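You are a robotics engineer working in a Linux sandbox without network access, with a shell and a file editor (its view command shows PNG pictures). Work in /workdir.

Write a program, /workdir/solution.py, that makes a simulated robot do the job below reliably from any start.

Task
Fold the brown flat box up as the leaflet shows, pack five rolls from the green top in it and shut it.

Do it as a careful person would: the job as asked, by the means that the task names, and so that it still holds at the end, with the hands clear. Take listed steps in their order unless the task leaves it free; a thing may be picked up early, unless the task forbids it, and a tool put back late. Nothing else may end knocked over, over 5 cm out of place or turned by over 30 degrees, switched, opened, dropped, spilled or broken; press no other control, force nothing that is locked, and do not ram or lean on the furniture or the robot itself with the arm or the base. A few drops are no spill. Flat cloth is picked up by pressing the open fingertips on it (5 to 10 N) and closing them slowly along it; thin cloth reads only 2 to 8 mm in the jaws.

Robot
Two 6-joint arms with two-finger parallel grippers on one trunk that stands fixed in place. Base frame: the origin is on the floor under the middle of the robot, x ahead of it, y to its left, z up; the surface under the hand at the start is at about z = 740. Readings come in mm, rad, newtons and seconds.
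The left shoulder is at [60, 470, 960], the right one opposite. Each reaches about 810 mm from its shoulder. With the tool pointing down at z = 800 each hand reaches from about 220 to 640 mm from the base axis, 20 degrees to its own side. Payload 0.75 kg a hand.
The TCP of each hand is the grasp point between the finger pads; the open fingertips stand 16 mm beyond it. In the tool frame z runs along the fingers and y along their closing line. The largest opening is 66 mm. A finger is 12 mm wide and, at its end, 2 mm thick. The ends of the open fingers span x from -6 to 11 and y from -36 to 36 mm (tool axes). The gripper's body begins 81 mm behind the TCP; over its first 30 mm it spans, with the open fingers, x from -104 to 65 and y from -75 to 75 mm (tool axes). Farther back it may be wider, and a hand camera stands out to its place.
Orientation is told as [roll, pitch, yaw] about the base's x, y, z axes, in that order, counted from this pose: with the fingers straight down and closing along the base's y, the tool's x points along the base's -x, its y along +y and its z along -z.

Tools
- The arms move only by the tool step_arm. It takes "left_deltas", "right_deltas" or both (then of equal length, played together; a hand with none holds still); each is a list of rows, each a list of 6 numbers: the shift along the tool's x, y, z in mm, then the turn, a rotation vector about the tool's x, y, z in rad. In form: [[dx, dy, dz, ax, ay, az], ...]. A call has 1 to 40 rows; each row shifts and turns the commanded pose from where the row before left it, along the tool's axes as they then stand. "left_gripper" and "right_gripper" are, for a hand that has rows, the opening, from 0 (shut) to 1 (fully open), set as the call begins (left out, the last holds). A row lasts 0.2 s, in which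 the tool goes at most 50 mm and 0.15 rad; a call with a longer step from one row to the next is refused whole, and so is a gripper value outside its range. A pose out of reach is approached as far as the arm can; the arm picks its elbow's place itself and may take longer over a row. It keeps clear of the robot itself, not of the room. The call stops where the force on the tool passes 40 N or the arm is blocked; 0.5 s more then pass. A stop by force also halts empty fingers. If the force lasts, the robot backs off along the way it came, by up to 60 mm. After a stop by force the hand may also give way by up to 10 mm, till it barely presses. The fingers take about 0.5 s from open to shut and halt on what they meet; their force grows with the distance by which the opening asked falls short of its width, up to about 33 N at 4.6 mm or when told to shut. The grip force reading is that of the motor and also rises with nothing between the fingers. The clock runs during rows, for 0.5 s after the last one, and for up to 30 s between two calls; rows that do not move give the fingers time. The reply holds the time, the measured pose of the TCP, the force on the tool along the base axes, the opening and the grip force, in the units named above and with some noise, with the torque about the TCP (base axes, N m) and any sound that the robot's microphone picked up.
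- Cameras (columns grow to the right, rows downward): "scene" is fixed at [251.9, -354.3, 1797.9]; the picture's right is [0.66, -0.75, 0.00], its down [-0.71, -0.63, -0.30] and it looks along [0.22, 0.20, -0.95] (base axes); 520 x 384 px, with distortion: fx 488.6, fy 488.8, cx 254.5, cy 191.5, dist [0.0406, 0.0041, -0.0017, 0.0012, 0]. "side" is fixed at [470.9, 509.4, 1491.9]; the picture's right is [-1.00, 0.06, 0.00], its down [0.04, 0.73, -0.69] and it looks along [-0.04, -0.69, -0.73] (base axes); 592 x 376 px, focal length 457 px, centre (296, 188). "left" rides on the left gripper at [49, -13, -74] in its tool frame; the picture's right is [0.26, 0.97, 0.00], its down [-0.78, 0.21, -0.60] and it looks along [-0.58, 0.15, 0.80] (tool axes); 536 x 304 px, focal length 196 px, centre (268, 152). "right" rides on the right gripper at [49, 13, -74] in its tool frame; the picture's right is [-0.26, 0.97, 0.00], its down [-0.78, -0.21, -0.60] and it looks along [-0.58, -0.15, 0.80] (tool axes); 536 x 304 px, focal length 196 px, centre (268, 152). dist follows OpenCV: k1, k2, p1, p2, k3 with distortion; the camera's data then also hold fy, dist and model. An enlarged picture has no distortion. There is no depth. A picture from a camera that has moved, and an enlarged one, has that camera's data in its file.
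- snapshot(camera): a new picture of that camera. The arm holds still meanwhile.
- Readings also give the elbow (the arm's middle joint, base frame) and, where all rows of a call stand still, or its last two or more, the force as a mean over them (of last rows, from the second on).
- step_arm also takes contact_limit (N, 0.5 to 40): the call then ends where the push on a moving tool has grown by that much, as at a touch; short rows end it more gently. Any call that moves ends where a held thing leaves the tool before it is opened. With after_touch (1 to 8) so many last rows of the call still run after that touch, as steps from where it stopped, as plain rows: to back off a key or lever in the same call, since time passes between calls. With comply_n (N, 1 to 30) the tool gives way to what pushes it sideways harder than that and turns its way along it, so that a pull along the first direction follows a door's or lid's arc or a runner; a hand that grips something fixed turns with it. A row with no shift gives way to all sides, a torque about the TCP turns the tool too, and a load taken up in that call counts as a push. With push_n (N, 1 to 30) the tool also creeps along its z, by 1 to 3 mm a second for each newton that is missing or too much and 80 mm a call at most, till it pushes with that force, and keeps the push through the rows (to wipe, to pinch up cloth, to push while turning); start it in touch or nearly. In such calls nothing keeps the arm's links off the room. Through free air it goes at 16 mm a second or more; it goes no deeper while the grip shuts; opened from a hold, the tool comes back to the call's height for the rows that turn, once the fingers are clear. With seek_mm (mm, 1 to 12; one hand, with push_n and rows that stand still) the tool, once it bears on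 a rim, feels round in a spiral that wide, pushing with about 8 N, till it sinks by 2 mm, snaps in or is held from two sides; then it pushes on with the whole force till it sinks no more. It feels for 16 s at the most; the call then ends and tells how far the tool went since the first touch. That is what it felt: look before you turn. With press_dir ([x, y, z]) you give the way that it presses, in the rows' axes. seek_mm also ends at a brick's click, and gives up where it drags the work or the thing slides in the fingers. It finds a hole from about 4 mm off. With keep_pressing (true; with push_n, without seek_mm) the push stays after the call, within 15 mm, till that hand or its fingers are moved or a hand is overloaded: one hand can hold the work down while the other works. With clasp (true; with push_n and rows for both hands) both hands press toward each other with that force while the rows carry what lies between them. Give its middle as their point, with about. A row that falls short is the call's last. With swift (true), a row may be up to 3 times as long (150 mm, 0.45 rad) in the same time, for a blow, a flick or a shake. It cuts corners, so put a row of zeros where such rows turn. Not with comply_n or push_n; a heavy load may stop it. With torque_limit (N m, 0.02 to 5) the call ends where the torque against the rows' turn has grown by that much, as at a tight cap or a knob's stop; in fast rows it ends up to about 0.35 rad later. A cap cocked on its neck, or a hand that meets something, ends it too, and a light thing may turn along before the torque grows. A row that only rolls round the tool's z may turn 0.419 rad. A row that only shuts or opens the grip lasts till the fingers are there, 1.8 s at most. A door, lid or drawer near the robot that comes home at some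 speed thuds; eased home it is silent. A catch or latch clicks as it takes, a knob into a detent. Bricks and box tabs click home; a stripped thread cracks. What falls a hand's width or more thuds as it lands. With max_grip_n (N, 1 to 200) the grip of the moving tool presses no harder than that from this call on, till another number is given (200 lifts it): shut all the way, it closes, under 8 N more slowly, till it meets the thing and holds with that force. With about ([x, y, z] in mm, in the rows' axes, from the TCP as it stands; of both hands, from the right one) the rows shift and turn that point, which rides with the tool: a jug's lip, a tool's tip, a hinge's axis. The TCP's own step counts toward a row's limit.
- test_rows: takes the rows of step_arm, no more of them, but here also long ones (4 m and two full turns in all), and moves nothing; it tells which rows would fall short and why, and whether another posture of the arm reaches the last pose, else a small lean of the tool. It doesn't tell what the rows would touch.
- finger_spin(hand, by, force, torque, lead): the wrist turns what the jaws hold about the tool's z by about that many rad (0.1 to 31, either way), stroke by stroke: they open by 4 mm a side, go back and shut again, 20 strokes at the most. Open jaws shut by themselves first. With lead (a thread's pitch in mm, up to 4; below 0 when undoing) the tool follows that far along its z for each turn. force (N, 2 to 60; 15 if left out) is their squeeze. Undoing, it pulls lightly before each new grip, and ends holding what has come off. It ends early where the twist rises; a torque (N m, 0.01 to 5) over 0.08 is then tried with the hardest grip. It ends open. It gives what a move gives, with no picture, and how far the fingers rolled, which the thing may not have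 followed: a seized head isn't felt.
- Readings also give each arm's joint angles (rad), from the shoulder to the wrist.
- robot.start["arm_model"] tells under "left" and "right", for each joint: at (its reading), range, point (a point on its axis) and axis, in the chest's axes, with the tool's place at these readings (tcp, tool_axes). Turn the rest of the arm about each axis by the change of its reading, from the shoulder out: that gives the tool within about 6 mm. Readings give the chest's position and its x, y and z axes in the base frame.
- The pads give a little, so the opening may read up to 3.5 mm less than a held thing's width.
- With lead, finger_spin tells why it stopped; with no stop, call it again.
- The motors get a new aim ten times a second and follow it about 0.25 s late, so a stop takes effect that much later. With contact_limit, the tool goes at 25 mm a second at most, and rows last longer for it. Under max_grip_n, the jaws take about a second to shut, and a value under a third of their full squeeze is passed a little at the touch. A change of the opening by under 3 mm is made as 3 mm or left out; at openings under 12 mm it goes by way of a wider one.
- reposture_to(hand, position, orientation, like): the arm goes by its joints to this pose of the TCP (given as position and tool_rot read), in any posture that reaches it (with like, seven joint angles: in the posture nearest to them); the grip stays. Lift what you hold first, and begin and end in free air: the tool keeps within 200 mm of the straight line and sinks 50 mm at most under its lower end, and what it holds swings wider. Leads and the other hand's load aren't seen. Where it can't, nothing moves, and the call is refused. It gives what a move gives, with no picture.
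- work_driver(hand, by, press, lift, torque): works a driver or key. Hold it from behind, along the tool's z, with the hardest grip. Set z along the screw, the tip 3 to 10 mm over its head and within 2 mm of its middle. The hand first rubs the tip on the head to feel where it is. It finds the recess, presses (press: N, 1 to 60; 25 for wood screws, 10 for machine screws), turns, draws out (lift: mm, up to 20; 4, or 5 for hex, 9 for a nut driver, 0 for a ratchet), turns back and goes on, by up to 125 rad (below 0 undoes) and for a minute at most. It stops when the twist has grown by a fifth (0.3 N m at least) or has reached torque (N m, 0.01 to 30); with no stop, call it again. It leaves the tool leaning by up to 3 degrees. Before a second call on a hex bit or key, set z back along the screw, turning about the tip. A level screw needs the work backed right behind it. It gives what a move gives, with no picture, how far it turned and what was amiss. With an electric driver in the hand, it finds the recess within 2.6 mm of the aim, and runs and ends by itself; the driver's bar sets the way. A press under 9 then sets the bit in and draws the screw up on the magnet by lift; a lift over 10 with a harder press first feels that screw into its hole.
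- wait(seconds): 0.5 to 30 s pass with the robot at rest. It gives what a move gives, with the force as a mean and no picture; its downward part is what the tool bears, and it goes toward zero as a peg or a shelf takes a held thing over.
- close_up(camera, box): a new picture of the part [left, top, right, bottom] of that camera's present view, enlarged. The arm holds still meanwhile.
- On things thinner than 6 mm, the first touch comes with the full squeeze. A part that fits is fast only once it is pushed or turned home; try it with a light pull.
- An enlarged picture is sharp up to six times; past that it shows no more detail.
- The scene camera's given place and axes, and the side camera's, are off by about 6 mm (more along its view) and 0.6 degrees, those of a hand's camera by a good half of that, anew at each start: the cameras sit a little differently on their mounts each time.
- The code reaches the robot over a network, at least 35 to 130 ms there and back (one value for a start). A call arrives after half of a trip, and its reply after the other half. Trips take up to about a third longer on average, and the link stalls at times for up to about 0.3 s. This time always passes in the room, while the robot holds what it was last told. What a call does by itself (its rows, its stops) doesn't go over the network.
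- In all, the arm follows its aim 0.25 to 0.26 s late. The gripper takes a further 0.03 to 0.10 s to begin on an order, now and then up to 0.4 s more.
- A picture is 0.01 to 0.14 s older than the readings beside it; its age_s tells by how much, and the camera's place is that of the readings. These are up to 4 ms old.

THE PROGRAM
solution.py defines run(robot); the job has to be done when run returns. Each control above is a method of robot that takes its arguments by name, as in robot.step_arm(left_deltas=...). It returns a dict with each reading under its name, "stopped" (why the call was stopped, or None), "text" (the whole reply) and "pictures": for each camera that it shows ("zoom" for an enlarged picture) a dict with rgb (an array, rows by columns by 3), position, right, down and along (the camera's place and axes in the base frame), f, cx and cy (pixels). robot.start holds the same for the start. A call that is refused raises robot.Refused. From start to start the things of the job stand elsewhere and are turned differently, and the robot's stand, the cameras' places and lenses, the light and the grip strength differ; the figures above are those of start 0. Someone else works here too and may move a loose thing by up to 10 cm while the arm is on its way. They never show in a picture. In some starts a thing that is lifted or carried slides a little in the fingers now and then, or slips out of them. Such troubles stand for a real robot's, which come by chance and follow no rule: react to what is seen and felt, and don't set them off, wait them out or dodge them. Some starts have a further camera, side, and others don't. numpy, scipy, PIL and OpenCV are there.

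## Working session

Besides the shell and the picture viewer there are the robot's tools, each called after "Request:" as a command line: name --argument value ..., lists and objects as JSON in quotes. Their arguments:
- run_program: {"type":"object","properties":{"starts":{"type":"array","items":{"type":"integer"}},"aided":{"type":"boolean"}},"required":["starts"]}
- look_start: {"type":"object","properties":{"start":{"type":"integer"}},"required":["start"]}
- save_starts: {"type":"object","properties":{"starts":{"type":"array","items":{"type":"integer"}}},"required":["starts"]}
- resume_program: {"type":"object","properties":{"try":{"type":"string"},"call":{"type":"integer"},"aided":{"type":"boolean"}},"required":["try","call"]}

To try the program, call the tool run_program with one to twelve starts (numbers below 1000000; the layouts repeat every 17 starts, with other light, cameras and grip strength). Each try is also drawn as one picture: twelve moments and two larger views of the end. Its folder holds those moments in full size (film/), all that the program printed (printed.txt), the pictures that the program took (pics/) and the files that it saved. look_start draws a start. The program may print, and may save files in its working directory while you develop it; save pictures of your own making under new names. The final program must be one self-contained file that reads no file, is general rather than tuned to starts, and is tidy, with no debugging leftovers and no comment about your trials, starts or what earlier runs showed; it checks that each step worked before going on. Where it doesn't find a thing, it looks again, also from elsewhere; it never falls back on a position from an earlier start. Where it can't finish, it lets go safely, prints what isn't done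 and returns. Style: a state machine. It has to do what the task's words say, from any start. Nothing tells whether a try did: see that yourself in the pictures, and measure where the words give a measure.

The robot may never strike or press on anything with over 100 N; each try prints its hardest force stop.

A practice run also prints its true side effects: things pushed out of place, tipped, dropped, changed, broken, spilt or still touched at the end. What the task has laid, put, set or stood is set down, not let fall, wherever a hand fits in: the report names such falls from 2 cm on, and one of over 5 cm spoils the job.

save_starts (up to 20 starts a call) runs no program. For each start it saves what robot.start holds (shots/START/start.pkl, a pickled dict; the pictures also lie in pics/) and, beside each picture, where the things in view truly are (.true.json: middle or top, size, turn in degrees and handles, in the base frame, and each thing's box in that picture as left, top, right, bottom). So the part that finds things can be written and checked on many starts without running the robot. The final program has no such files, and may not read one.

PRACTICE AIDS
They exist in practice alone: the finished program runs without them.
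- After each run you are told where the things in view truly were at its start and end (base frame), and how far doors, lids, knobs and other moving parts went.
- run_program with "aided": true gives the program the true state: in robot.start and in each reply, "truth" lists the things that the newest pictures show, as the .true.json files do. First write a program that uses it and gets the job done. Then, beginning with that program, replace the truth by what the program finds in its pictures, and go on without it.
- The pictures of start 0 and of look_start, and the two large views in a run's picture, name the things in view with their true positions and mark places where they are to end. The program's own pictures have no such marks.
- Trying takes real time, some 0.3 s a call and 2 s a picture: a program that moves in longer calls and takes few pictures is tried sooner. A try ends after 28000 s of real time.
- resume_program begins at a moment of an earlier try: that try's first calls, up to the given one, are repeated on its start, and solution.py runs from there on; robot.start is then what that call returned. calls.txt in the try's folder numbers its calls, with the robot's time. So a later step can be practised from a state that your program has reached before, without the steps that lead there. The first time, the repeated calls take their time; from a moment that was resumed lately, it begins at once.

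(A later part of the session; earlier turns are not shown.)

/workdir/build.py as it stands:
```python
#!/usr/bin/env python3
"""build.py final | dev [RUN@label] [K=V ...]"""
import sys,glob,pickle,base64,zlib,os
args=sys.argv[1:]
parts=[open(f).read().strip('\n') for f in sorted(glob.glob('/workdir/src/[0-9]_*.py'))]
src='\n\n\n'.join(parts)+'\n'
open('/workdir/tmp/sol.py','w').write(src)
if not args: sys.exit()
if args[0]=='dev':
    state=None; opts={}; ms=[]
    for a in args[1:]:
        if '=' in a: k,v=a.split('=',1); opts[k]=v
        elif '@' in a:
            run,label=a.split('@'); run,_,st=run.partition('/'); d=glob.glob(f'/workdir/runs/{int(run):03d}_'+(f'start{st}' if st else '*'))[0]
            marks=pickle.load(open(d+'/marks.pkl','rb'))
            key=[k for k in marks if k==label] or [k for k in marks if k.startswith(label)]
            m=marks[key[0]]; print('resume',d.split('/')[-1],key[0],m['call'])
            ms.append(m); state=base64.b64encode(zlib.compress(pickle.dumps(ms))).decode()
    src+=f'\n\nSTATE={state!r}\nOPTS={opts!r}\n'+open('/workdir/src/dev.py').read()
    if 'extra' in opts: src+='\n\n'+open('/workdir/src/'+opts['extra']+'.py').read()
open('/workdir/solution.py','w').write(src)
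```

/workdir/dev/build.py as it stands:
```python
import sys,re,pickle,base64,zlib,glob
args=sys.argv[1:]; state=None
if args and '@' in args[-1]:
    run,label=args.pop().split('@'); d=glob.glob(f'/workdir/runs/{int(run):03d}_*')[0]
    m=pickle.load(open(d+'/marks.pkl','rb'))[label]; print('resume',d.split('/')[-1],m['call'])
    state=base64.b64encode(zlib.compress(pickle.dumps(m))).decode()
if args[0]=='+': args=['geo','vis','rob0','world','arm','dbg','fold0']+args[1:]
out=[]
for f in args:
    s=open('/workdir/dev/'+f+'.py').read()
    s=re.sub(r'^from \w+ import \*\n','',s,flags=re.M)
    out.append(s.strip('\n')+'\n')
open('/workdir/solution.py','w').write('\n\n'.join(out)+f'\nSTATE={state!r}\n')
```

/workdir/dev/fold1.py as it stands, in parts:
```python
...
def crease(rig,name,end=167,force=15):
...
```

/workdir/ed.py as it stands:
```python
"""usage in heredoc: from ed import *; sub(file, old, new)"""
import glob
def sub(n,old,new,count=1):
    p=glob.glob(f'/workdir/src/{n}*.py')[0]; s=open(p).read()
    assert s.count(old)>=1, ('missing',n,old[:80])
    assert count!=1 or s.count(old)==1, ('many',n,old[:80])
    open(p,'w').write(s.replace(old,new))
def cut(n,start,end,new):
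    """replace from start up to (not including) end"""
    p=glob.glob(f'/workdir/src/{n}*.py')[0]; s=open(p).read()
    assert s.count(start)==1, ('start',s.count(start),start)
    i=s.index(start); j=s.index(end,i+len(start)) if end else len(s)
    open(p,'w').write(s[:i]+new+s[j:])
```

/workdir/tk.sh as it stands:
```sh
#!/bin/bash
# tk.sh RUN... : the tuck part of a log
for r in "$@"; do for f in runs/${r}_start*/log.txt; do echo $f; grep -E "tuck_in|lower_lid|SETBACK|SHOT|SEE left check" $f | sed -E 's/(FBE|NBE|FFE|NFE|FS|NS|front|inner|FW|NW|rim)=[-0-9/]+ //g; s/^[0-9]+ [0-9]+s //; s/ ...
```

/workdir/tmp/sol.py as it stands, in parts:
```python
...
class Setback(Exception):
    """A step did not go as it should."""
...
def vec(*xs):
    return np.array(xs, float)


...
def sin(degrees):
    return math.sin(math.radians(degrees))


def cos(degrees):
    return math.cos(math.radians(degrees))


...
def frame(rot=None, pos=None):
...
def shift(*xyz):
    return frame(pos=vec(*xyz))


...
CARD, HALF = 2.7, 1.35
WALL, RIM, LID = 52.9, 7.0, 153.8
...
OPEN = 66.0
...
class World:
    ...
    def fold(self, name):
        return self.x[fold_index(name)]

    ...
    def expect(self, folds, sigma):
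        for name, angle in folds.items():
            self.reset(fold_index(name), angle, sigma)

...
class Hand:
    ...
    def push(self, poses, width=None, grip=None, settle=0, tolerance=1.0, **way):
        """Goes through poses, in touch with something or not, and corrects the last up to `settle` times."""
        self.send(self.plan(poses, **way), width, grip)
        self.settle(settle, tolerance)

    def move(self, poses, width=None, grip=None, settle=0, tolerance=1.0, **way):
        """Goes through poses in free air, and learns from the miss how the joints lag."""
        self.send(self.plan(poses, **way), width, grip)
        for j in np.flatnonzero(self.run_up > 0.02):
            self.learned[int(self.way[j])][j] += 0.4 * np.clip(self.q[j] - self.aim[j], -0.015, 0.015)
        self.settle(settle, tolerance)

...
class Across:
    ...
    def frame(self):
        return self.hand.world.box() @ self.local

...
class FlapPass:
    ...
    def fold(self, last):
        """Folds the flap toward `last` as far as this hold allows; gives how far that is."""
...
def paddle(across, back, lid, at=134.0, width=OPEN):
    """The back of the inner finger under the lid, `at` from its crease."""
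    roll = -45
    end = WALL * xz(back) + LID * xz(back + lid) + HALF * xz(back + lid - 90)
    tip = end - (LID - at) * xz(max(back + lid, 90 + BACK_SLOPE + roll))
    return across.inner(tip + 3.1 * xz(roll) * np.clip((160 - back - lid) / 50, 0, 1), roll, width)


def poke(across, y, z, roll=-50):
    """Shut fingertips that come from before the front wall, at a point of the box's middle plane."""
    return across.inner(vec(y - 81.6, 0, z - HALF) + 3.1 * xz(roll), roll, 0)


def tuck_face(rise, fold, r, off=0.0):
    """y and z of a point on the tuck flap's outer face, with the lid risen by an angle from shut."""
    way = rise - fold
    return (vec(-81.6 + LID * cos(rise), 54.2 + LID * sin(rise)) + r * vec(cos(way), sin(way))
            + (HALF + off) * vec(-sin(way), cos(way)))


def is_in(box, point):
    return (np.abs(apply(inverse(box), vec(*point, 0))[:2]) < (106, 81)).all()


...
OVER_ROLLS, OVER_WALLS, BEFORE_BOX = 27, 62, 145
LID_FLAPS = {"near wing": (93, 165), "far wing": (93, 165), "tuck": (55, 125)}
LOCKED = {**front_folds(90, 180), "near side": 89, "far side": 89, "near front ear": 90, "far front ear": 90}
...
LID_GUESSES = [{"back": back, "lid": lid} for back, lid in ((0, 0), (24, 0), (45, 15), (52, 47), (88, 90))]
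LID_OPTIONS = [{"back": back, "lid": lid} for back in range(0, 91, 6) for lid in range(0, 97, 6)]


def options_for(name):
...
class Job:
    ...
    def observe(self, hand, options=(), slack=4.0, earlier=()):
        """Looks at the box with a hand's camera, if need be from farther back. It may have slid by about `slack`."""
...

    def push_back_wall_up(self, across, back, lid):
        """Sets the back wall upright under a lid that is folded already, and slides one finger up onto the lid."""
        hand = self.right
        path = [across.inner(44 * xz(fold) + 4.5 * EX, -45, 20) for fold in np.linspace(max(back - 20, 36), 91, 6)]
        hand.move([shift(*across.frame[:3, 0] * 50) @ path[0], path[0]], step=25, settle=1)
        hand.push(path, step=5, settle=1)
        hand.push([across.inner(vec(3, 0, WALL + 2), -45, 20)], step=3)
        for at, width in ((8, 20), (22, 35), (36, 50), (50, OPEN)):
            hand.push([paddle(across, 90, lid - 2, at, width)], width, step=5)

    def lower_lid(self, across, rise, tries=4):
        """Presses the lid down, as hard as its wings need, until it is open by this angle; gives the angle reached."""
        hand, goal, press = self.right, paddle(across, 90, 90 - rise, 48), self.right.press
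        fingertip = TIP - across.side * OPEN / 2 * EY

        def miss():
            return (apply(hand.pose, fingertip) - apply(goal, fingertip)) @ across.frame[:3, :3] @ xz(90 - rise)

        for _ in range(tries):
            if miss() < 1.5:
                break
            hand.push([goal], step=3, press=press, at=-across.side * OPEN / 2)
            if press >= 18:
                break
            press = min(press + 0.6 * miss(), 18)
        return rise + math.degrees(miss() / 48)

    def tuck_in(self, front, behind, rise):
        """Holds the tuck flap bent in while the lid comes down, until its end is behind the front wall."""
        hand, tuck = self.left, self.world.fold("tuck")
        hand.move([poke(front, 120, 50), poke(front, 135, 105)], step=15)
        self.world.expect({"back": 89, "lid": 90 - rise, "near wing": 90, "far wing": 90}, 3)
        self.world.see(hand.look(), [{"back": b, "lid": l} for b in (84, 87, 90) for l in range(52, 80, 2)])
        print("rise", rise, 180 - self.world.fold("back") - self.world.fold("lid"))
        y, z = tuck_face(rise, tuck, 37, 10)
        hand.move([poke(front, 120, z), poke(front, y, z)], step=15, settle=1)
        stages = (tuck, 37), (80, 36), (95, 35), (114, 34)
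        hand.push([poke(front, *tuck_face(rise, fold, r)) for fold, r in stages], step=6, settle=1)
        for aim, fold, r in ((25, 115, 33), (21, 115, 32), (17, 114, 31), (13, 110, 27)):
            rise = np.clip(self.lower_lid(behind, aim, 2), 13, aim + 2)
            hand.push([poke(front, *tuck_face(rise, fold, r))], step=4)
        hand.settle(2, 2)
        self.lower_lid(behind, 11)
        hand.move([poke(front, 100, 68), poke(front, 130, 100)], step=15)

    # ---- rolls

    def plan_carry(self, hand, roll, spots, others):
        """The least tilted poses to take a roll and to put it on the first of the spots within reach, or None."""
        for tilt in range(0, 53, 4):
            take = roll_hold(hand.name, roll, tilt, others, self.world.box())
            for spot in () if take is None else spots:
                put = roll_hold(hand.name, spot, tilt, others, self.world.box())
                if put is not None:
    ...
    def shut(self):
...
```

```bash
cd /workdir; python3 - <<'E'
from ed import *
cut(6,'    def tuck_in(','    # ---- rolls','''    def tuck_in(self, front, behind, felt):
        """Holds the tuck flap bent in near its end while the lid comes down, until it is behind the front wall."""
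        hand, tuck = self.left, self.world.fold("tuck")
        hand.move([poke(front, 120, 50), poke(front, 135, 105)], step=15)
        self.world.expect({"back": 89, "lid": 90 - felt, "near wing": 90, "far wing": 90}, 3)
        self.observe(hand, AJAR_OPTIONS, slack=2)
        rise = 180 - self.world.fold("back") - self.world.fold("lid")
        error, (y, z) = felt - rise, tuck_face(rise, tuck, 10)
        hand.move([poke(front, 120, z), poke(front, y, z)], step=15, settle=1)
        hand.push([poke(front, *tuck_face(rise, fold)) for fold in np.linspace(tuck, 110, 5)], step=6, settle=1)
        for _ in range(10):
            rise = self.lower_lid(behind, rise + error - 3, 2) - error
            hand.push([poke(front, *tuck_face(max(rise, 13), 110))], step=4, settle=int(rise < 20), tolerance=2)
            if rise < 13:
                hand.move([poke(front, 100, 68), poke(front, 130, 100)], step=15)
                return
        raise Setback("the tuck flap catches on the rim")

''')
cut(5,'def tuck_face(','def is_in(','''def tuck_face(rise, fold, off=0.0):
    """y and z of a point low on the tuck flap's outer face but above the rim, with the lid so far from shut."""
    way = rise - fold
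    y, z = (vec(-81.6 + LID * cos(rise), 54.2 + LID * sin(rise)) + 36 * vec(cos(way), sin(way))
            + (HALF + off) * vec(-sin(way), cos(way)))
    return y, max(z, 63)


''')
sub(6,'"tuck": (55, 125)','"tuck": (58, 136)')
sub(6,'''LID_OPTIONS = [{"back": back, "lid": lid} for back in range(0, 91, 6) for lid in range(0, 97, 6)]
''','''LID_OPTIONS = [{"back": back, "lid": lid} for back in range(0, 91, 6) for lid in range(0, 97, 6)]
AJAR_OPTIONS = [{"back": back, "lid": lid} for back in (86, 90) for lid in range(52, 79, 2)]
''')
E
./build.py dev 152/421@shut 154/421@shut.919 truth=0 setbacks=0
```

```text
resume 152_start421 shut.836 836
resume 154_start421 shut.919 919
```

Request:
resume_program --try "152_start421" --call 836 --aided true

```text
start 421: the program ran to its end; ended at 1398 s after 48 calls; force stops 0; side effects: none; picture: runs/162_start421/film.png
truly, at the start (base frame, mm): brown flat box middle [479.0, -197.0, 741.0], turned 167.0 degrees; roll middle [503.0, 82.0, 750.0], turned 87.0 degrees; brown flat box inside top [478.0, -199.0, 743.0], turned 167.0 degrees; roll middle [321.0, 63.0, 750.0], turned -100.0 degrees; roll middle [521.0, 210.0, 750.0], turned 50.0 degrees; roll middle [374.0, 165.0, 750.0], turned -63.0 degrees; roll middle [406.0, 54.0, 750.0], turned 21.0 degrees; brown flat box right side middle [349.0, -168.0, 741.0], turned to 0.0 degrees (shut 90.0, open 0.0); brown flat box right front ear middle [372.0, -63.0, 741.0], turned to -0.0 degrees (shut 90.0, open 0.0); brown flat box right back ear middle [325.0, -273.0, 741.0], turned to 0.0 degrees (shut 90.0, open 0.0); brown flat box front wall middle [502.0, -92.0, 741.0], turned to -0.0 degrees (shut 90.0, open 0.0); brown flat box wall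 top middle [509.0, -62.0, 741.0], turned to -0.0 degrees (shut 90.0, open 0.0); brown flat box inner wall middle [515.0, -34.0, 741.0], turned to -0.0 degrees (shut 90.0, open 0.0); brown flat box back wall middle [455.0, -303.0, 741.0], turned to -0.0 degrees (shut 90.0, open 0.0); brown flat box right lid wing middle [312.0, -380.0, 741.0], turned to 0.0 degrees (shut 90.0, open 0.0); brown flat box left side middle [609.0, -226.0, 741.0], turned to 0.0 degrees (shut 90.0, open 0.0)
truly, at the end (base frame, mm): brown flat box middle [401.0, 62.0, 741.0], turned -180.0 degrees; roll middle [405.0, 59.0, 753.0], turned -20.0 degrees; roll middle [451.0, 98.0, 753.0], turned 39.0 degrees; roll middle [355.0, 99.0, 753.0], turned -135.0 degrees; roll middle [452.0, 19.0, 753.0], turned -10.0 degrees; hinge pin middle [388.0, 622.0, 759.0], turned -90.0 degrees; hinge pin middle [426.0, 622.0, 759.0], turned -90.0 degrees; hinge pin middle [464.0, 622.0, 759.0], turned -90.0 degrees; pin rest middle [445.0, 625.0, 750.0], turned -90.0 degrees; hinge pin middle [502.0, 622.0, 759.0], turned -90.0 degrees; brown flat box wall top middle [401.0, 140.0, 795.0], turned to 87.9 degrees (shut 90.0, open 0.0); brown flat box right front ear middle [324.0, 140.0, 768.0], turned to 89.6 degrees (shut 90.0, open 0.0); brown flat box front wall middle [401.0, 143.0, 768.0], turned to 89.5 degrees (shut 90.0, open 0.0); brown flat box inner wall middle [401.0, 136.0, 769.0], turned to 91.4 degrees (shut 90.0, open 0.0); brown flat box lid flap middle [401.0, 132.0, 767.0], turned to 86.5 degrees (shut 90.0, open 0.0); brown flat box right side middle [295.0, 61.0, 768.0], turned to 89.5 degrees (shut 90.0, open 0.0)
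truly, parts that move: brown flat box right side turns from 90 (shut) to 0 (open) degrees: 0 at the start, 0 to 89.5 on the way, 89.5 at the end; brown flat box right front ear turns from 90 (shut) to 0 (open) degrees: -0 at the start, -0 to 89.6 on the way, 89.6 at the end; brown flat box right back ear turns from 90 (shut) to 0 (open) degrees: 0 at the start, 0 to 90 on the way, 90 at the end; brown flat box front wall turns from 90 (shut) to 0 (open) degrees: -0 at the start, -0 to 89.5 on the way, 89.5 at the end; brown flat box wall top turns from 90 (shut) to 0 (open) degrees: -0 at the start, -0 to 90.7 on the way, 87.9 at the end; brown flat box inner wall turns from 90 (shut) to 0 (open) degrees: -0 at the start, -0 to 91.4 on the way, 91.4 at the end; brown flat box back wall turns from 90 (shut) to 0 (open) degrees: -0 at the start, -0 to 90.5 on the way, 88.7 at the end; brown flat box right lid wing turns from 90 (shut) to 0 (open) degrees: 0 at the start, 0 to 93.1 on the way, 93.1 at the end
```

Request:
resume_program --try "154_start421" --call 919 --aided true

```text
start 421: the program ran to its end; ended at 1473 s after 24 calls; force stops 0; side effects: band box back is still touched; picture: runs/163_start421/film.png
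truly, at the start (base frame, mm): brown flat box middle [479.0, -197.0, 741.0], turned 167.0 degrees; roll middle [503.0, 82.0, 750.0], turned 87.0 degrees; brown flat box inside top [478.0, -199.0, 743.0], turned 167.0 degrees; roll middle [321.0, 63.0, 750.0], turned -100.0 degrees; roll middle [521.0, 210.0, 750.0], turned 50.0 degrees; roll middle [374.0, 165.0, 750.0], turned -63.0 degrees; roll middle [406.0, 54.0, 750.0], turned 21.0 degrees; brown flat box right side middle [349.0, -168.0, 741.0], turned to 0.0 degrees (shut 90.0, open 0.0); brown flat box right front ear middle [372.0, -63.0, 741.0], turned to -0.0 degrees (shut 90.0, open 0.0); brown flat box right back ear middle [325.0, -273.0, 741.0], turned to 0.0 degrees (shut 90.0, open 0.0); brown flat box front wall middle [502.0, -92.0, 741.0], turned to -0.0 degrees (shut 90.0, open 0.0); brown flat box wall top middle [509.0, -62.0, 741.0], turned to -0.0 degrees (shut 90.0, open 0.0); brown flat box inner wall middle [515.0, -34.0, 741.0], turned to -0.0 degrees (shut 90.0, open 0.0); brown flat box back wall middle [455.0, -303.0, 741.0], turned to -0.0 degrees (shut 90.0, open 0.0); brown flat box right lid wing middle [312.0, -380.0, 741.0], turned to 0.0 degrees (shut 90.0, open 0.0); brown flat box left side middle [609.0, -226.0, 741.0], turned to 0.0 degrees (shut 90.0, open 0.0)
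truly, at the end (base frame, mm): brown flat box middle [397.0, 104.0, 748.0], turned 180.0 degrees; roll middle [400.0, 102.0, 759.0], turned -26.0 degrees; brown flat box inside top [397.0, 103.0, 749.0], turned 180.0 degrees; roll middle [451.0, 78.0, 761.0], turned 42.0 degrees; roll middle [351.0, 144.0, 756.0], turned -131.0 degrees; roll middle [352.0, 78.0, 761.0], turned -21.0 degrees; roll middle [452.0, 143.0, 756.0], turned -7.0 degrees; brown flat box back wall middle [397.0, 16.0, 780.0], turned to 71.0 degrees (shut 90.0, open 0.0); brown flat box left back ear middle [474.0, 27.0, 780.0], turned to 89.4 degrees (shut 90.0, open 0.0); brown flat box right back ear middle [319.0, 29.0, 780.0], turned to 90.6 degrees (shut 90.0, open 0.0); brown flat box lid middle [397.0, 55.0, 867.0], turned to 50.7 degrees (shut 90.0, open 0.0); brown flat box wall top middle [398.0, 187.0, 795.0], turned to 87.8 degrees (shut 90.0, open 0.0); brown flat box front wall middle [398.0, 188.0, 768.0], turned to 89.5 degrees (shut 90.0, open 0.0); brown flat box lid flap middle [397.0, 122.0, 933.0], turned to 43.6 degrees (shut 90.0, open 0.0); brown flat box inner wall middle [398.0, 181.0, 769.0], turned to 91.4 degrees (shut 90.0, open 0.0); brown flat box left lid wing middle [498.0, 72.0, 858.0], turned to 91.9 degrees (shut 90.0, open 0.0)
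truly, parts that move: brown flat box right side turns from 90 (shut) to 0 (open) degrees: 0 at the start, 0 to 89.4 on the way, 89.4 at the end; brown flat box right front ear turns from 90 (shut) to 0 (open) degrees: -0 at the start, -0 to 90.9 on the way, 89.6 at the end; brown flat box right back ear turns from 90 (shut) to 0 (open) degrees: 0 at the start, 0 to 113.2 on the way, 90.6 at the end; brown flat box front wall turns from 90 (shut) to 0 (open) degrees: -0 at the start, -0 to 90.5 on the way, 89.5 at the end; brown flat box wall top turns from 90 (shut) to 0 (open) degrees: -0 at the start, -0 to 88.1 on the way, 87.8 at the end; brown flat box inner wall turns from 90 (shut) to 0 (open) degrees: -0 at the start, -0 to 91.4 on the way, 91.4 at the end; brown flat box back wall turns from 90 (shut) to 0 (open) degrees: -0 at the start, -0 to 91.3 on the way, 71 at the end; brown flat box right lid wing turns from 90 (shut) to 0 (open) degrees: 0 at the start, 0 to 92.5 on the way, 92.5 at the end
```

```bash
cd /workdir; N=40 ./tk.sh 162 163
```

```text
runs/162_start421/log.txt
lower_lid:1739 R3 tip 1,-66,62 miss 1,1,3 F-9,-8,9 | back=90 lid=54 tuck=65 box 401 61 0 
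lower_lid:1739 R1 tip 1,-66,62 miss 1,2,2 F-2,-2,7 | back=90 lid=54 tuck=65 box 401 61 0 
lower_lid:1739 R1 tip 1,-66,58 miss 1,-0,0 F-7,-7,8 | back=90 lid=58 tuck=65 box 401 61 0 
lower_lid:1739 R1 tip 1,-65,55 miss 1,-0,-0 F-7,-7,8 | back=90 lid=62 tuck=65 box 401 61 0 
tuck_in:1748 L7 tip 3,137,103 miss 3,-0,1 F9,-4,-7 | back=90 lid=63 tuck=65 box 401 61 0 
854 SEE left tuck_in:1750 ok clash 0.02 0.3s box 396 61 0.4 err [-4.5  0.2  0.4] back=86/90 lid=68/63
tuck_in:1753 L4 tip 0,94,106 miss 0,0,-1 F-8,5,3 | back=90 lid=63 tuck=65 box 401 61 0 
tuck_in:1754 L10 tip 2,66,83 miss 2,3,-1 F-8,8,5 | back=90 lid=66 tuck=103 box 401 61 0 
tuck_in:1754 L1 tip 1,65,83 miss 1,1,-1 F-8,7,5 | back=90 lid=66 tuck=105 box 401 61 0 
tuck_in:1757 L2 tip 3,68,78 miss 3,3,-1 F2,-1,6 | back=90 lid=66 tuck=102 box 401 61 0 
lower_lid:1739 R2 tip 1,-64,50 miss 1,-2,-2 F-7,-8,7 | back=88 lid=73 tuck=97 box 401 61 0 
tuck_in:1757 L3 tip 3,71,65 miss 3,4,-1 F-1,2,3 | back=88 lid=75 tuck=97 box 401 61 0 
tuck_in:1757 L1 tip 0,69,63 miss 0,3,-3 F-8,8,6 | back=88 lid=75 tuck=99 box 401 61 0 
tuck_in:1757 L2 tip 2,70,60 miss 2,3,-2 F-7,5,4 | back=88 lid=75 tuck=100 box 401 61 0 
tuck_in:1757 L1 tip 3,69,61 miss 3,2,-1 F-8,6,4 | back=88 lid=75 tuck=100 box 401 61 0 
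lower_lid:1739 R2 tip 1,-63,44 miss 1,-3,-3 F-8,-9,8 | back=87 lid=81 tuck=99 box 401 61 0 
tuck_in:1757 L1 tip 5,69,61 miss 5,2,0 F-1,3,4 | back=87 lid=82 tuck=98 box 401 61 0 
tuck_in:1757 L1 tip 1,70,58 miss 1,3,-2 F1,2,4 | back=87 lid=82 tuck=94 box 401 61 0 
tuck_in:1759 L6 tip 2,132,98 miss 2,0,1 F9,-4,-8 | back=87 lid=83 tuck=93 box 401 61 0 
lower_lid:1739 R4 tip 1,-59,37 miss 1,-2,-1 F-9,-10,8 | back=89 lid=89 tuck=91 box 401 61 0 
lower_lid:1739 R2 tip 1,-59,33 miss 1,-2,-1 F-7,-9,10 | back=89 lid=93 tuck=87 box 401 62 0 
873 SEE left check:2083 ok clash 0.01 1.2s box 397 62 0.4 err [-3.7  0.   0.4] lid=91/93 NW=88/93
882 SEE left check:2083 ok clash 0.01 1.3s box 398 62 0.5 err [-3.4  0.2  0.5] lid=90/93 NW=88/93
SHOT end box 401 62 0 
runs/163_start421/log.txt
lower_lid:1739 R2 tip 17,-84,60 miss 17,-16,0 F-13,-33,13 | back=91 lid=49 tuck=44 box 414 70 2 UP 758 12 
lower_lid:1739 R1 tip 16,-89,47 miss 16,-21,-12 F1,-21,9 | back=91 lid=49 tuck=44 box 413 71 1 UP 751 7 
lower_lid:1739 R1 tip 15,-91,38 miss 15,-25,-20 F-4,-24,7 | back=91 lid=49 tuck=44 box 412 73 1 UP 746 3 
tuck_in:1748 L7 tip 1,136,103 miss 1,-1,1 F10,-4,-7 | back=71 lid=51 tuck=44 box 397 104 -1 UP 748 4 
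940 SEE left tuck_in:1750 FAIL clash 1.00 0.3s box 395 60 -0.7 err [ -1.6 -43.9   0.3] back=89/71 lid=64/51 tuck=28/44
940 SEE left tuck_in:1750 FAIL clash 1.00 0.3s box 395 60 -0.7 err [ -1.6 -43.9   0.3] back=89/71 lid=64/51 tuck=28/44
tuck_in:1750 L3 tip 1,178,138 miss 1,-2,-0 F10,-2,-5 | back=71 lid=51 tuck=44 box 397 104 -1 UP 748 4 
942 SEE left tuck_in:1750 FAIL clash 1.00 0.2s box 395 60 -0.7 err [ -1.6 -43.9   0.3] back=89/71 lid=64/51 tuck=28/44
942 SEE left tuck_in:1750 FAIL clash 1.00 0.3s box 395 60 -0.7 err [ -1.6 -43.9   0.3] back=89/71 lid=64/51 tuck=28/44
!!! SETBACK shut the box does not look as expected observe:1336 <- tuck_in:1750 <- shut:2066
SHOT end back=71 lid=51 tuck=44 box 397 104 -1 UP 748 4 
```

```bash
cd /workdir; F='s/(FBE|NBE|FFE|NFE|FS|NS|front|inner|FW|NW|rim)=[-0-9/]+ //g'; sed -E "$F" runs/163_start421/log.txt | cut -c1-150 | sed -n '3,20p'; echo; for r in 159 160; do sed -E "$F" runs/${r}_start421/log.txt | grep -E "push_back|SETBACK" | cut -c1-150 | tail -22; echo; done; cat runs/163_start421/printed.txt | head -c 300
```

```text
920 1442s look_at_lid:2018 R14 tip -151,-170,200 miss -1,0,-0 w66 g0 F-5,-11,-2 | back=52 lid=53 tuck=29 box 400 60 -1 
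921 SEE right look_at_lid:2018 ok clash 0.01 1.2s box 396 58 -0.4 err [-3.7 -2.1  0.6] back=53/52 lid=52/53 NW=88/92
922 1447s shut:2055 L14 tip -2,128,76 miss -2,0,-2 w66 g0 F-6,4,4 | lid=53 tuck=29 box 400 60 -1 
923 SEE left shut:2055 ok clash 0.01 0.1s box 395 60 -0.7 err [-4.6  0.1  0.3] NW=88/92
924 1449s shut:2056 L6 tip 5,84,41 miss 5,-1,1 w0 g23 F-8,5,5 | tuck=29 box 400 60 -1 
925 1450s shut:2056 L1 tip 3,85,39 miss 3,-0,-1 w0 g23 F2,-1,3 | tuck=29 box 400 59 -1 
926 1454s shut:2057 R17 tip 1,-350,41 miss 1,-1,2 w20 g0 F-8,-1,5 | back=52 box 400 59 -1 
927 1456s push_back_wall_up:1722 R9 tip -1,-129,16 miss -1,-0,-4 w20 g0 F-7,-7,5 | back=52 lid=53 box 400 59 -1 
928 1457s push_back_wall_up:1722 R1 tip 0,-129,18 miss 0,-0,-2 w20 g0 F-1,-2,-7 | back=52 lid=53 box 400 59 -1 
929 1460s push_back_wall_up:1723 R11 tip 2,-95,37 miss 2,-3,-1 w20 g0 F-9,-10,7 | back=84 lid=53 tuck=30 box 401 60 -1 
930 1460s push_back_wall_up:1723 R1 tip 2,-94,37 miss 2,-1,-1 w20 g0 F-7,-10,5 | back=86 lid=53 tuck=30 box 401 60 -1 
931 1462s push_back_wall_up:1724 R4 tip 2,-94,47 miss 2,-3,-3 w20 g0 F4,3,-10 | back=86 lid=53 tuck=30 box 401 60 -1 UP 744 2 
932 1463s push_back_wall_up:1726 R2 tip 3,-89,51 miss 3,-5,-2 w19 g0 F-5,-9,-0 | back=90 lid=53 tuck=30 box 402 60 0 UP 745 2 
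933 1464s push_back_wall_up:1726 R2 tip 8,-88,53 miss 8,-9,-3 w34 g0 F-6,-16,0 | back=90 lid=53 tuck=30 box 406 63 0 UP 749 5 
934 1465s push_back_wall_up:1726 R2 tip 12,-87,57 miss 12,-14,-3 w49 g0 F-6,-21,4 | back=91 lid=53 tuck=30 box 409 66 1 UP 753 8 
935 1466s push_back_wall_up:1726 R2 tip 16,-86,59 miss 16,-18,-4 w64 g0 F-9,-28,5 | back=91 lid=50 tuck=43 box 412 69 2 UP 757 11 
936 1467s lower_lid:1739 R2 tip 17,-84,60 miss 17,-16,0 w64 g0 F-13,-33,13 | back=91 lid=49 tuck=44 box 414 70 2 UP 758 12 
937 1468s lower_lid:1739 R1 tip 16,-89,47 miss 16,-21,-12 w64 g0 F1,-21,9 | back=91 lid=49 tuck=44 box 413 71 1 UP 751 7 

935 1466s push_back_wall_up:1724 R2 tip 2,-70,60 miss 2,-3,-2 w66 g0 F-9,-8,5 | back=84 lid=64 tuck=30 box 401 60 -1 
!!! SETBACK check the lid does not stay shut check:2088
974 1531s push_back_wall_up:1720 R9 tip 1,-131,18 miss 1,-2,-2 w20 g0 F-9,-6,5 | back=52 lid=54 box 403 60 -1 
975 1532s push_back_wall_up:1720 R1 tip 3,-129,22 miss 3,0,2 w20 g0 F3,0,-7 | back=52 lid=54 box 403 60 -1 
976 1535s push_back_wall_up:1721 R11 tip 5,-95,36 miss 5,-3,-3 w20 g0 F-8,-10,6 | back=83 lid=53 tuck=30 box 404 62 -1 
977 1536s push_back_wall_up:1721 R1 tip 0,-95,35 miss 0,-3,-3 w20 g0 F11,7,-10 | back=82 lid=53 tuck=30 box 401 62 -2 
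978 1537s push_back_wall_up:1722 R4 tip -1,-96,45 miss -1,-5,-4 w20 g0 F9,7,-9 | back=81 lid=53 tuck=30 box 401 61 -2 UP 745 2 
979 1538s push_back_wall_up:1724 R2 tip 5,-87,53 miss 5,-3,1 w20 g0 F-7,-9,2 | back=90 lid=53 tuck=30 box 403 60 0 UP 749 5 
980 1539s push_back_wall_up:1724 R2 tip 9,-87,53 miss 9,-9,-3 w34 g0 F-10,-17,6 | back=90 lid=53 tuck=30 box 407 64 0 UP 751 7 
981 1540s push_back_wall_up:1724 R2 tip 14,-87,51 miss 14,-15,-8 w49 g0 F-10,-24,7 | back=91 lid=53 tuck=30 box 411 67 1 UP 753 8 
982 1541s push_back_wall_up:1724 R2 tip 20,-86,55 miss 20,-19,-7 w64 g0 F-12,-29,8 | back=91 lid=51 tuck=39 box 416 70 2 UP 757 11 
!!! SETBACK check the box does not look as expected observe:1334 <- look_from:1341 <- check:2077
1017 1604s push_back_wall_up:1720 R9 tip 0,-130,18 miss 0,-1,-2 w20 g0 F-7,-7,5 | back=52 lid=53 box 401 105 -2 
1018 1605s push_back_wall_up:1720 R1 tip 0,-128,18 miss 0,1,-2 w20 g0 F-8,-7,5 | back=52 lid=53 box 401 105 -2 
1019 1608s push_back_wall_up:1721 R11 tip 4,-93,36 miss 4,-1,-2 w20 g0 F-8,-11,5 | back=84 lid=52 tuck=44 box 401 108 -1 
1020 1609s push_back_wall_up:1721 R1 tip 3,-94,36 miss 3,-1,-2 w20 g0 F2,-1,-9 | back=82 lid=52 tuck=44 box 401 108 -2 
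1021 1610s push_back_wall_up:1722 R4 tip 4,-92,50 miss 4,-0,1 w20 g0 F4,2,-9 | back=84 lid=52 tuck=44 box 401 106 -1 UP 747 4 
1022 1611s push_back_wall_up:1724 R2 tip 3,-87,49 miss 3,-3,-4 w20 g0 F-10,-12,4 | back=90 lid=52 tuck=44 box 401 107 -2 UP 746 3 
1023 1612s push_back_wall_up:1724 R2 tip 7,-87,49 miss 7,-9,-6 w34 g0 F-9,-19,6 | back=90 lid=52 tuck=44 box 404 110 -1 UP 749 5 
1024 1613s push_back_wall_up:1724 R2 tip 13,-86,51 miss 13,-14,-8 w49 g0 F-11,-25,8 | back=91 lid=52 tuck=44 box 409 113 0 UP 753 8 
1025 1615s push_back_wall_up:1724 R2 tip 19,-83,57 miss 19,-16,-5 w64 g0 F-10,-30,10 | back=91 lid=52 tuck=44 box 414 116 2 UP 759 12 
!!! SETBACK check the lid does not stay shut check:2088

!!! SETBACK check the lid does not stay shut check:2088
894 1406s push_back_wall_up:1720 R9 tip 1,-131,17 miss 1,-2,-3 w20 g0 F-7,-6,6 | back=52 lid=53 box 401 60 -2 
895 1407s push_back_wall_up:1720 R1 tip -0,-128,17 miss -0,1,-3 w20 g0 F9,6,-9 | back=52 lid=53 box 401 60 -2 
896 1410s push_back_wall_up:1721 R11 tip -0,-95,36 miss -0,-3,-2 w20 g0 F-8,-10,6 | back=85 lid=53 tuck=29 box 401 60 -1 
897 1411s push_back_wall_up:1721 R1 tip -0,-93,36 miss -0,-1,-2 w20 g0 F-9,-9,6 | back=88 lid=53 tuck=29 box 402 60 -1 
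898 1412s push_back_wall_up:1722 R4 tip 3,-91,53 miss 3,1,3 w20 g0 F7,3,-8 | back=86 lid=55 tuck=29 box 402 60 -1 
899 1413s push_back_wall_up:1724 R2 tip 3,-86,56 miss 3,-2,3 w20 g0 F-8,-9,4 | back=87 lid=56 tuck=29 box 402 60 -1 
900 1414s push_back_wall_up:1724 R2 tip 2,-80,55 miss 2,-2,-1 w35 g0 F-7,-9,5 | back=89 lid=60 tuck=29 box 402 60 -1 
901 1415s push_back_wall_up:1724 R2 tip -0,-74,57 miss -0,-1,-2 w50 g0 F-8,-10,5 | back=88 lid=62 tuck=29 box 402 60 -1 
902 1416s push_back_wall_up:1724 R2 tip -1,-70,59 miss -1,-2,-3 w66 g0 F-8,-10,4 | back=86 lid=64 tuck=30 box 402 60 -1 
!!! SETBACK check the lid does not stay shut check:2088
941 1482s push_back_wall_up:1720 R9 tip -2,-130,18 miss -2,-1,-2 w20 g0 F-8,-6,5 | back=52 lid=54 box 405 62 -1 
942 1483s push_back_wall_up:1720 R1 tip 1,-128,20 miss 1,1,-1 w20 g0 F-9,-5,5 | back=52 lid=54 box 405 62 -1 
943 1486s push_back_wall_up:1721 R11 tip 2,-94,37 miss 2,-2,-1 w20 g0 F-8,-11,5 | back=85 lid=54 tuck=29 box 405 62 -1 
944 1487s push_back_wall_up:1721 R1 tip 1,-93,38 miss 1,-1,-1 w20 g0 F2,-2,-7 | back=86 lid=54 tuck=29 box 405 62 -1 
945 1488s push_back_wall_up:1722 R4 tip 2,-93,48 miss 2,-1,-1 w20 g0 F6,3,-10 | back=87 lid=54 tuck=29 box 405 61 -1 UP 745 2 
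946 1489s push_back_wall_up:1724 R2 tip 2,-89,50 miss 2,-4,-2 w20 g0 F-6,-10,0 | back=90 lid=55 tuck=29 box 405 62 -1 UP 744 2 
947 1490s push_back_wall_up:1724 R2 tip 8,-87,54 miss 8,-9,-2 w34 g0 F-8,-16,2 | back=90 lid=54 tuck=29 box 410 65 0 UP 749 5 
948 1491s push_back_wall_up:1724 R2 tip 12,-88,56 miss 12,-14,-4 w49 g0 F-7,-22,6 | back=91 lid=54 tuck=29 box 414 68 1 UP 752 8 
949 1492s push_back_wall_up:1724 R2 tip 17,-86,60 miss 17,-17,-3 w64 g0 F-10,-29,10 | back=91 lid=54 tuck=29 box 418 71 1 UP 757 11 
!!! SETBACK check the box does not look as expected observe:1334 <- look_from:1341 <- check:2077

calls 943 setbacks 1
                                                                                                                                                                                                                                                                                       
```

```bash
cd /workdir; python3 - <<'E'
from ed import *
cut(6,'    def push_back_wall_up(','    def lower_lid(','''    def push_back_wall_up(self, across, back, lid):
        """Sets the back wall upright by pushing on a lid that is folded already, just above its crease."""
        hand = self.right
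        path = [paddle(across, *folds, 24, 20) for folds in np.linspace((back - 8, lid - 2), (90, lid + 8), 6)]
        hand.move([shift(*across.frame[:3, 0] * 50) @ path[0], path[0]], step=25, settle=1)
        hand.push(path, step=5)
        hand.push([paddle(across, 90, lid + 6, at) for at in (36, 52)], OPEN, step=4)

''')
E
./build.py dev 152/421@shut 154/421@shut.919 truth=0 setbacks=0; sed -i 's/tuck_in|lower_lid/push_back|tuck_in|lower_lid/' tk.sh
```

```text
resume 152_start421 shut.836 836
resume 154_start421 shut.919 919
```

Request:
resume_program --try "154_start421" --call 919 --aided true

```text
start 421: the program ran to its end; ended at 1530 s after 55 calls; force stops 0; side effects: none; picture: runs/164_start421/film.png
truly, at the start (base frame, mm): brown flat box middle [479.0, -197.0, 741.0], turned 167.0 degrees; roll middle [503.0, 82.0, 750.0], turned 87.0 degrees; brown flat box inside top [478.0, -199.0, 743.0], turned 167.0 degrees; roll middle [321.0, 63.0, 750.0], turned -100.0 degrees; roll middle [521.0, 210.0, 750.0], turned 50.0 degrees; roll middle [374.0, 165.0, 750.0], turned -63.0 degrees; roll middle [406.0, 54.0, 750.0], turned 21.0 degrees; brown flat box right side middle [349.0, -168.0, 741.0], turned to 0.0 degrees (shut 90.0, open 0.0); brown flat box right front ear middle [372.0, -63.0, 741.0], turned to -0.0 degrees (shut 90.0, open 0.0); brown flat box right back ear middle [325.0, -273.0, 741.0], turned to 0.0 degrees (shut 90.0, open 0.0); brown flat box front wall middle [502.0, -92.0, 741.0], turned to -0.0 degrees (shut 90.0, open 0.0); brown flat box wall top middle [509.0, -62.0, 741.0], turned to -0.0 degrees (shut 90.0, open 0.0); brown flat box inner wall middle [515.0, -34.0, 741.0], turned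 to -0.0 degrees (shut 90.0, open 0.0); brown flat box back wall middle [455.0, -303.0, 741.0], turned to -0.0 degrees (shut 90.0, open 0.0); brown flat box right lid wing middle [312.0, -380.0, 741.0], turned to 0.0 degrees (shut 90.0, open 0.0); brown flat box left side middle [609.0, -226.0, 741.0], turned to 0.0 degrees (shut 90.0, open 0.0)
truly, at the end (base frame, mm): brown flat box middle [401.0, 59.0, 741.0], turned 179.0 degrees; roll middle [355.0, 98.0, 753.0], turned -131.0 degrees; hinge pin middle [388.0, 622.0, 759.0], turned -90.0 degrees; hinge pin middle [426.0, 622.0, 759.0], turned -90.0 degrees; hinge pin middle [464.0, 622.0, 759.0], turned -90.0 degrees; pin rest middle [445.0, 625.0, 750.0], turned -90.0 degrees; hinge pin middle [502.0, 622.0, 759.0], turned -90.0 degrees; brown flat box wall top middle [402.0, 138.0, 795.0], turned to 87.8 degrees (shut 90.0, open 0.0); brown flat box right front ear middle [324.0, 139.0, 768.0], turned to 89.6 degrees (shut 90.0, open 0.0); brown flat box front wall middle [402.0, 141.0, 768.0], turned to 89.5 degrees (shut 90.0, open 0.0); brown flat box inner wall middle [402.0, 134.0, 769.0], turned to 91.4 degrees (shut 90.0, open 0.0); brown flat box lid flap middle [402.0, 130.0, 769.0], turned to 86.3 degrees (shut 90.0, open 0.0); brown flat box right side middle [294.0, 60.0, 768.0], turned to 89.5 degrees (shut 90.0, open 0.0); brown flat box right lid wing middle [300.0, 56.0, 772.0], turned to 91.9 degrees (shut 90.0, open 0.0); brown flat box lid middle [401.0, 52.0, 793.0], turned to 93.5 degrees (shut 90.0, open 0.0)
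truly, parts that move: brown flat box right side turns from 90 (shut) to 0 (open) degrees: 0 at the start, 0 to 89.5 on the way, 89.5 at the end; brown flat box right front ear turns from 90 (shut) to 0 (open) degrees: -0 at the start, -0 to 89.7 on the way, 89.6 at the end; brown flat box right back ear turns from 90 (shut) to 0 (open) degrees: 0 at the start, 0 to 90.1 on the way, 89.5 at the end; brown flat box front wall turns from 90 (shut) to 0 (open) degrees: -0 at the start, -0 to 90.1 on the way, 89.5 at the end; brown flat box wall top turns from 90 (shut) to 0 (open) degrees: -0 at the start, -0 to 88.1 on the way, 87.8 at the end; brown flat box inner wall turns from 90 (shut) to 0 (open) degrees: -0 at the start, -0 to 91.4 on the way, 91.4 at the end; brown flat box back wall turns from 90 (shut) to 0 (open) degrees: -0 at the start, -0 to 90.5 on the way, 87.7 at the end; brown flat box right lid wing turns from 90 (shut) to 0 (open) degrees: 0 at the start, 0 to 92.5 on the way, 91.9 at the end
```

```bash
cd /workdir; N=40 ./tk.sh 164
```

```text
runs/164_start421/log.txt
push_back_wall_up:1722 R9 tip -1,-127,49 miss -1,0,-4 F-8,-8,4 | back=52 lid=53 box 400 60 -1 
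push_back_wall_up:1722 R1 tip 0,-127,52 miss 0,1,-1 F4,1,-7 | back=52 lid=53 box 400 60 -1 
push_back_wall_up:1723 R16 tip 4,-74,59 miss 4,-5,-1 F-9,-14,7 | back=90 lid=58 tuck=30 box 402 61 -1 
push_back_wall_up:1724 R7 tip 1,-64,58 miss 1,-2,-2 F-8,-9,4 | back=85 lid=68 tuck=30 box 401 61 -1 
tuck_in:1746 L7 tip 1,136,102 miss 1,-0,-1 F8,-4,-7 | back=85 lid=68 tuck=30 box 401 61 -1 
932 SEE left tuck_in:1748 ok clash 0.03 0.3s box 396 61 -0.4 err [-5.2 -0.1  0.6] back=90/85 lid=62/68
tuck_in:1751 L5 tip 2,92,135 miss 2,-1,1 F-9,5,4 | back=85 lid=68 tuck=30 box 401 61 -1 
tuck_in:1751 L1 tip -0,93,133 miss -0,-0,-0 F-3,-0,4 | back=85 lid=68 tuck=30 box 401 61 -1 
tuck_in:1752 L14 tip 3,65,86 miss 3,2,-1 F-9,8,5 | back=85 lid=70 tuck=94 box 402 59 -1 
tuck_in:1752 L1 tip 2,63,87 miss 2,0,1 F10,-0,-6 | back=85 lid=70 tuck=97 box 402 59 -1 
lower_lid:1737 R2 tip 0,-64,56 miss 0,-0,2 F-9,-9,8 | back=85 lid=70 tuck=97 box 402 59 -1 
lower_lid:1737 R1 tip 1,-64,56 miss 1,-0,1 F-8,-7,7 | back=85 lid=71 tuck=96 box 402 59 -1 
tuck_in:1755 L2 tip 2,64,82 miss 2,0,-0 F2,2,5 | back=85 lid=72 tuck=95 box 402 58 -1 
lower_lid:1737 R1 tip 1,-64,53 miss 1,-1,-1 F-5,-6,6 | back=86 lid=74 tuck=93 box 402 58 -1 
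tuck_in:1755 L3 tip 3,67,74 miss 3,1,-0 F0,1,3 | back=86 lid=74 tuck=93 box 402 58 0 
lower_lid:1737 R1 tip 2,-65,49 miss 2,-3,-2 F-8,-10,6 | back=86 lid=77 tuck=90 box 402 57 0 
tuck_in:1755 L3 tip 3,69,66 miss 3,2,1 F1,2,4 | back=86 lid=77 tuck=90 box 402 57 0 
tuck_in:1755 L1 tip 3,70,65 miss 3,3,-1 F0,3,4 | back=86 lid=78 tuck=90 box 402 57 0 
lower_lid:1737 R2 tip 2,-64,49 miss 2,-4,-0 F-9,-13,10 | back=86 lid=78 tuck=91 box 402 57 0 
tuck_in:1755 L2 tip 2,70,59 miss 2,3,-2 F-4,4,6 | back=86 lid=78 tuck=92 box 402 58 0 
tuck_in:1755 L1 tip 3,69,60 miss 3,2,-0 F4,-1,-7 | back=86 lid=78 tuck=93 box 402 58 0 
lower_lid:1737 R1 tip 3,-63,47 miss 3,-3,-0 F-7,-11,8 | back=86 lid=79 tuck=93 box 403 58 0 
tuck_in:1755 L1 tip 3,69,61 miss 3,2,1 F5,-1,-6 | back=86 lid=79 tuck=93 box 403 58 0 
tuck_in:1755 L1 tip 1,69,61 miss 1,2,-0 F-9,6,4 | back=86 lid=80 tuck=93 box 403 58 0 
lower_lid:1737 R1 tip 3,-63,46 miss 3,-3,0 F-5,-9,8 | back=86 lid=80 tuck=93 box 403 58 0 
tuck_in:1755 L1 tip 1,69,60 miss 1,2,-0 F-8,7,4 | back=86 lid=81 tuck=93 box 403 58 0 
tuck_in:1755 L1 tip 3,69,61 miss 3,2,0 F10,-1,-6 | back=86 lid=81 tuck=93 box 403 58 0 
lower_lid:1737 R1 tip 3,-62,44 miss 3,-4,0 F-8,-11,9 | back=87 lid=82 tuck=93 box 403 59 0 
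tuck_in:1755 L1 tip 3,69,61 miss 3,2,1 F8,-2,-7 | back=87 lid=82 tuck=93 box 403 59 0 
tuck_in:1755 L1 tip 3,69,61 miss 3,2,1 F10,-0,-7 | back=87 lid=82 tuck=93 box 403 59 0 
tuck_in:1757 L6 tip -1,130,97 miss -1,-2,-1 F9,-5,-8 | back=87 lid=82 tuck=93 box 403 59 0 
lower_lid:1737 R3 tip 4,-59,41 miss 4,-2,3 F-7,-10,11 | back=87 lid=85 tuck=92 box 403 61 0 
lower_lid:1737 R1 tip 2,-61,34 miss 2,-3,-4 F-7,-7,8 | back=88 lid=93 tuck=87 box 402 60 -1 
963 SEE left check:2081 ok clash 0.01 1.4s box 397 60 -0.2 err [-3.7  1.2  0.8] lid=91/93 NW=88/92
972 SEE left check:2081 ok clash 0.01 1.2s box 397 60 -0.3 err [-3.9  1.1  0.7] lid=91/94 NW=88/92
SHOT end tuck=86 box 401 59 -1 
```

```bash
cd /workdir; sed -i 's/return y, max(z, 63)/return y, max(z, 64)/' src/5_moves.py; ./build.py dev truth=0 setbacks=8; rm -rf src_165; cp -r src src_165
```

```text
(no output)
```

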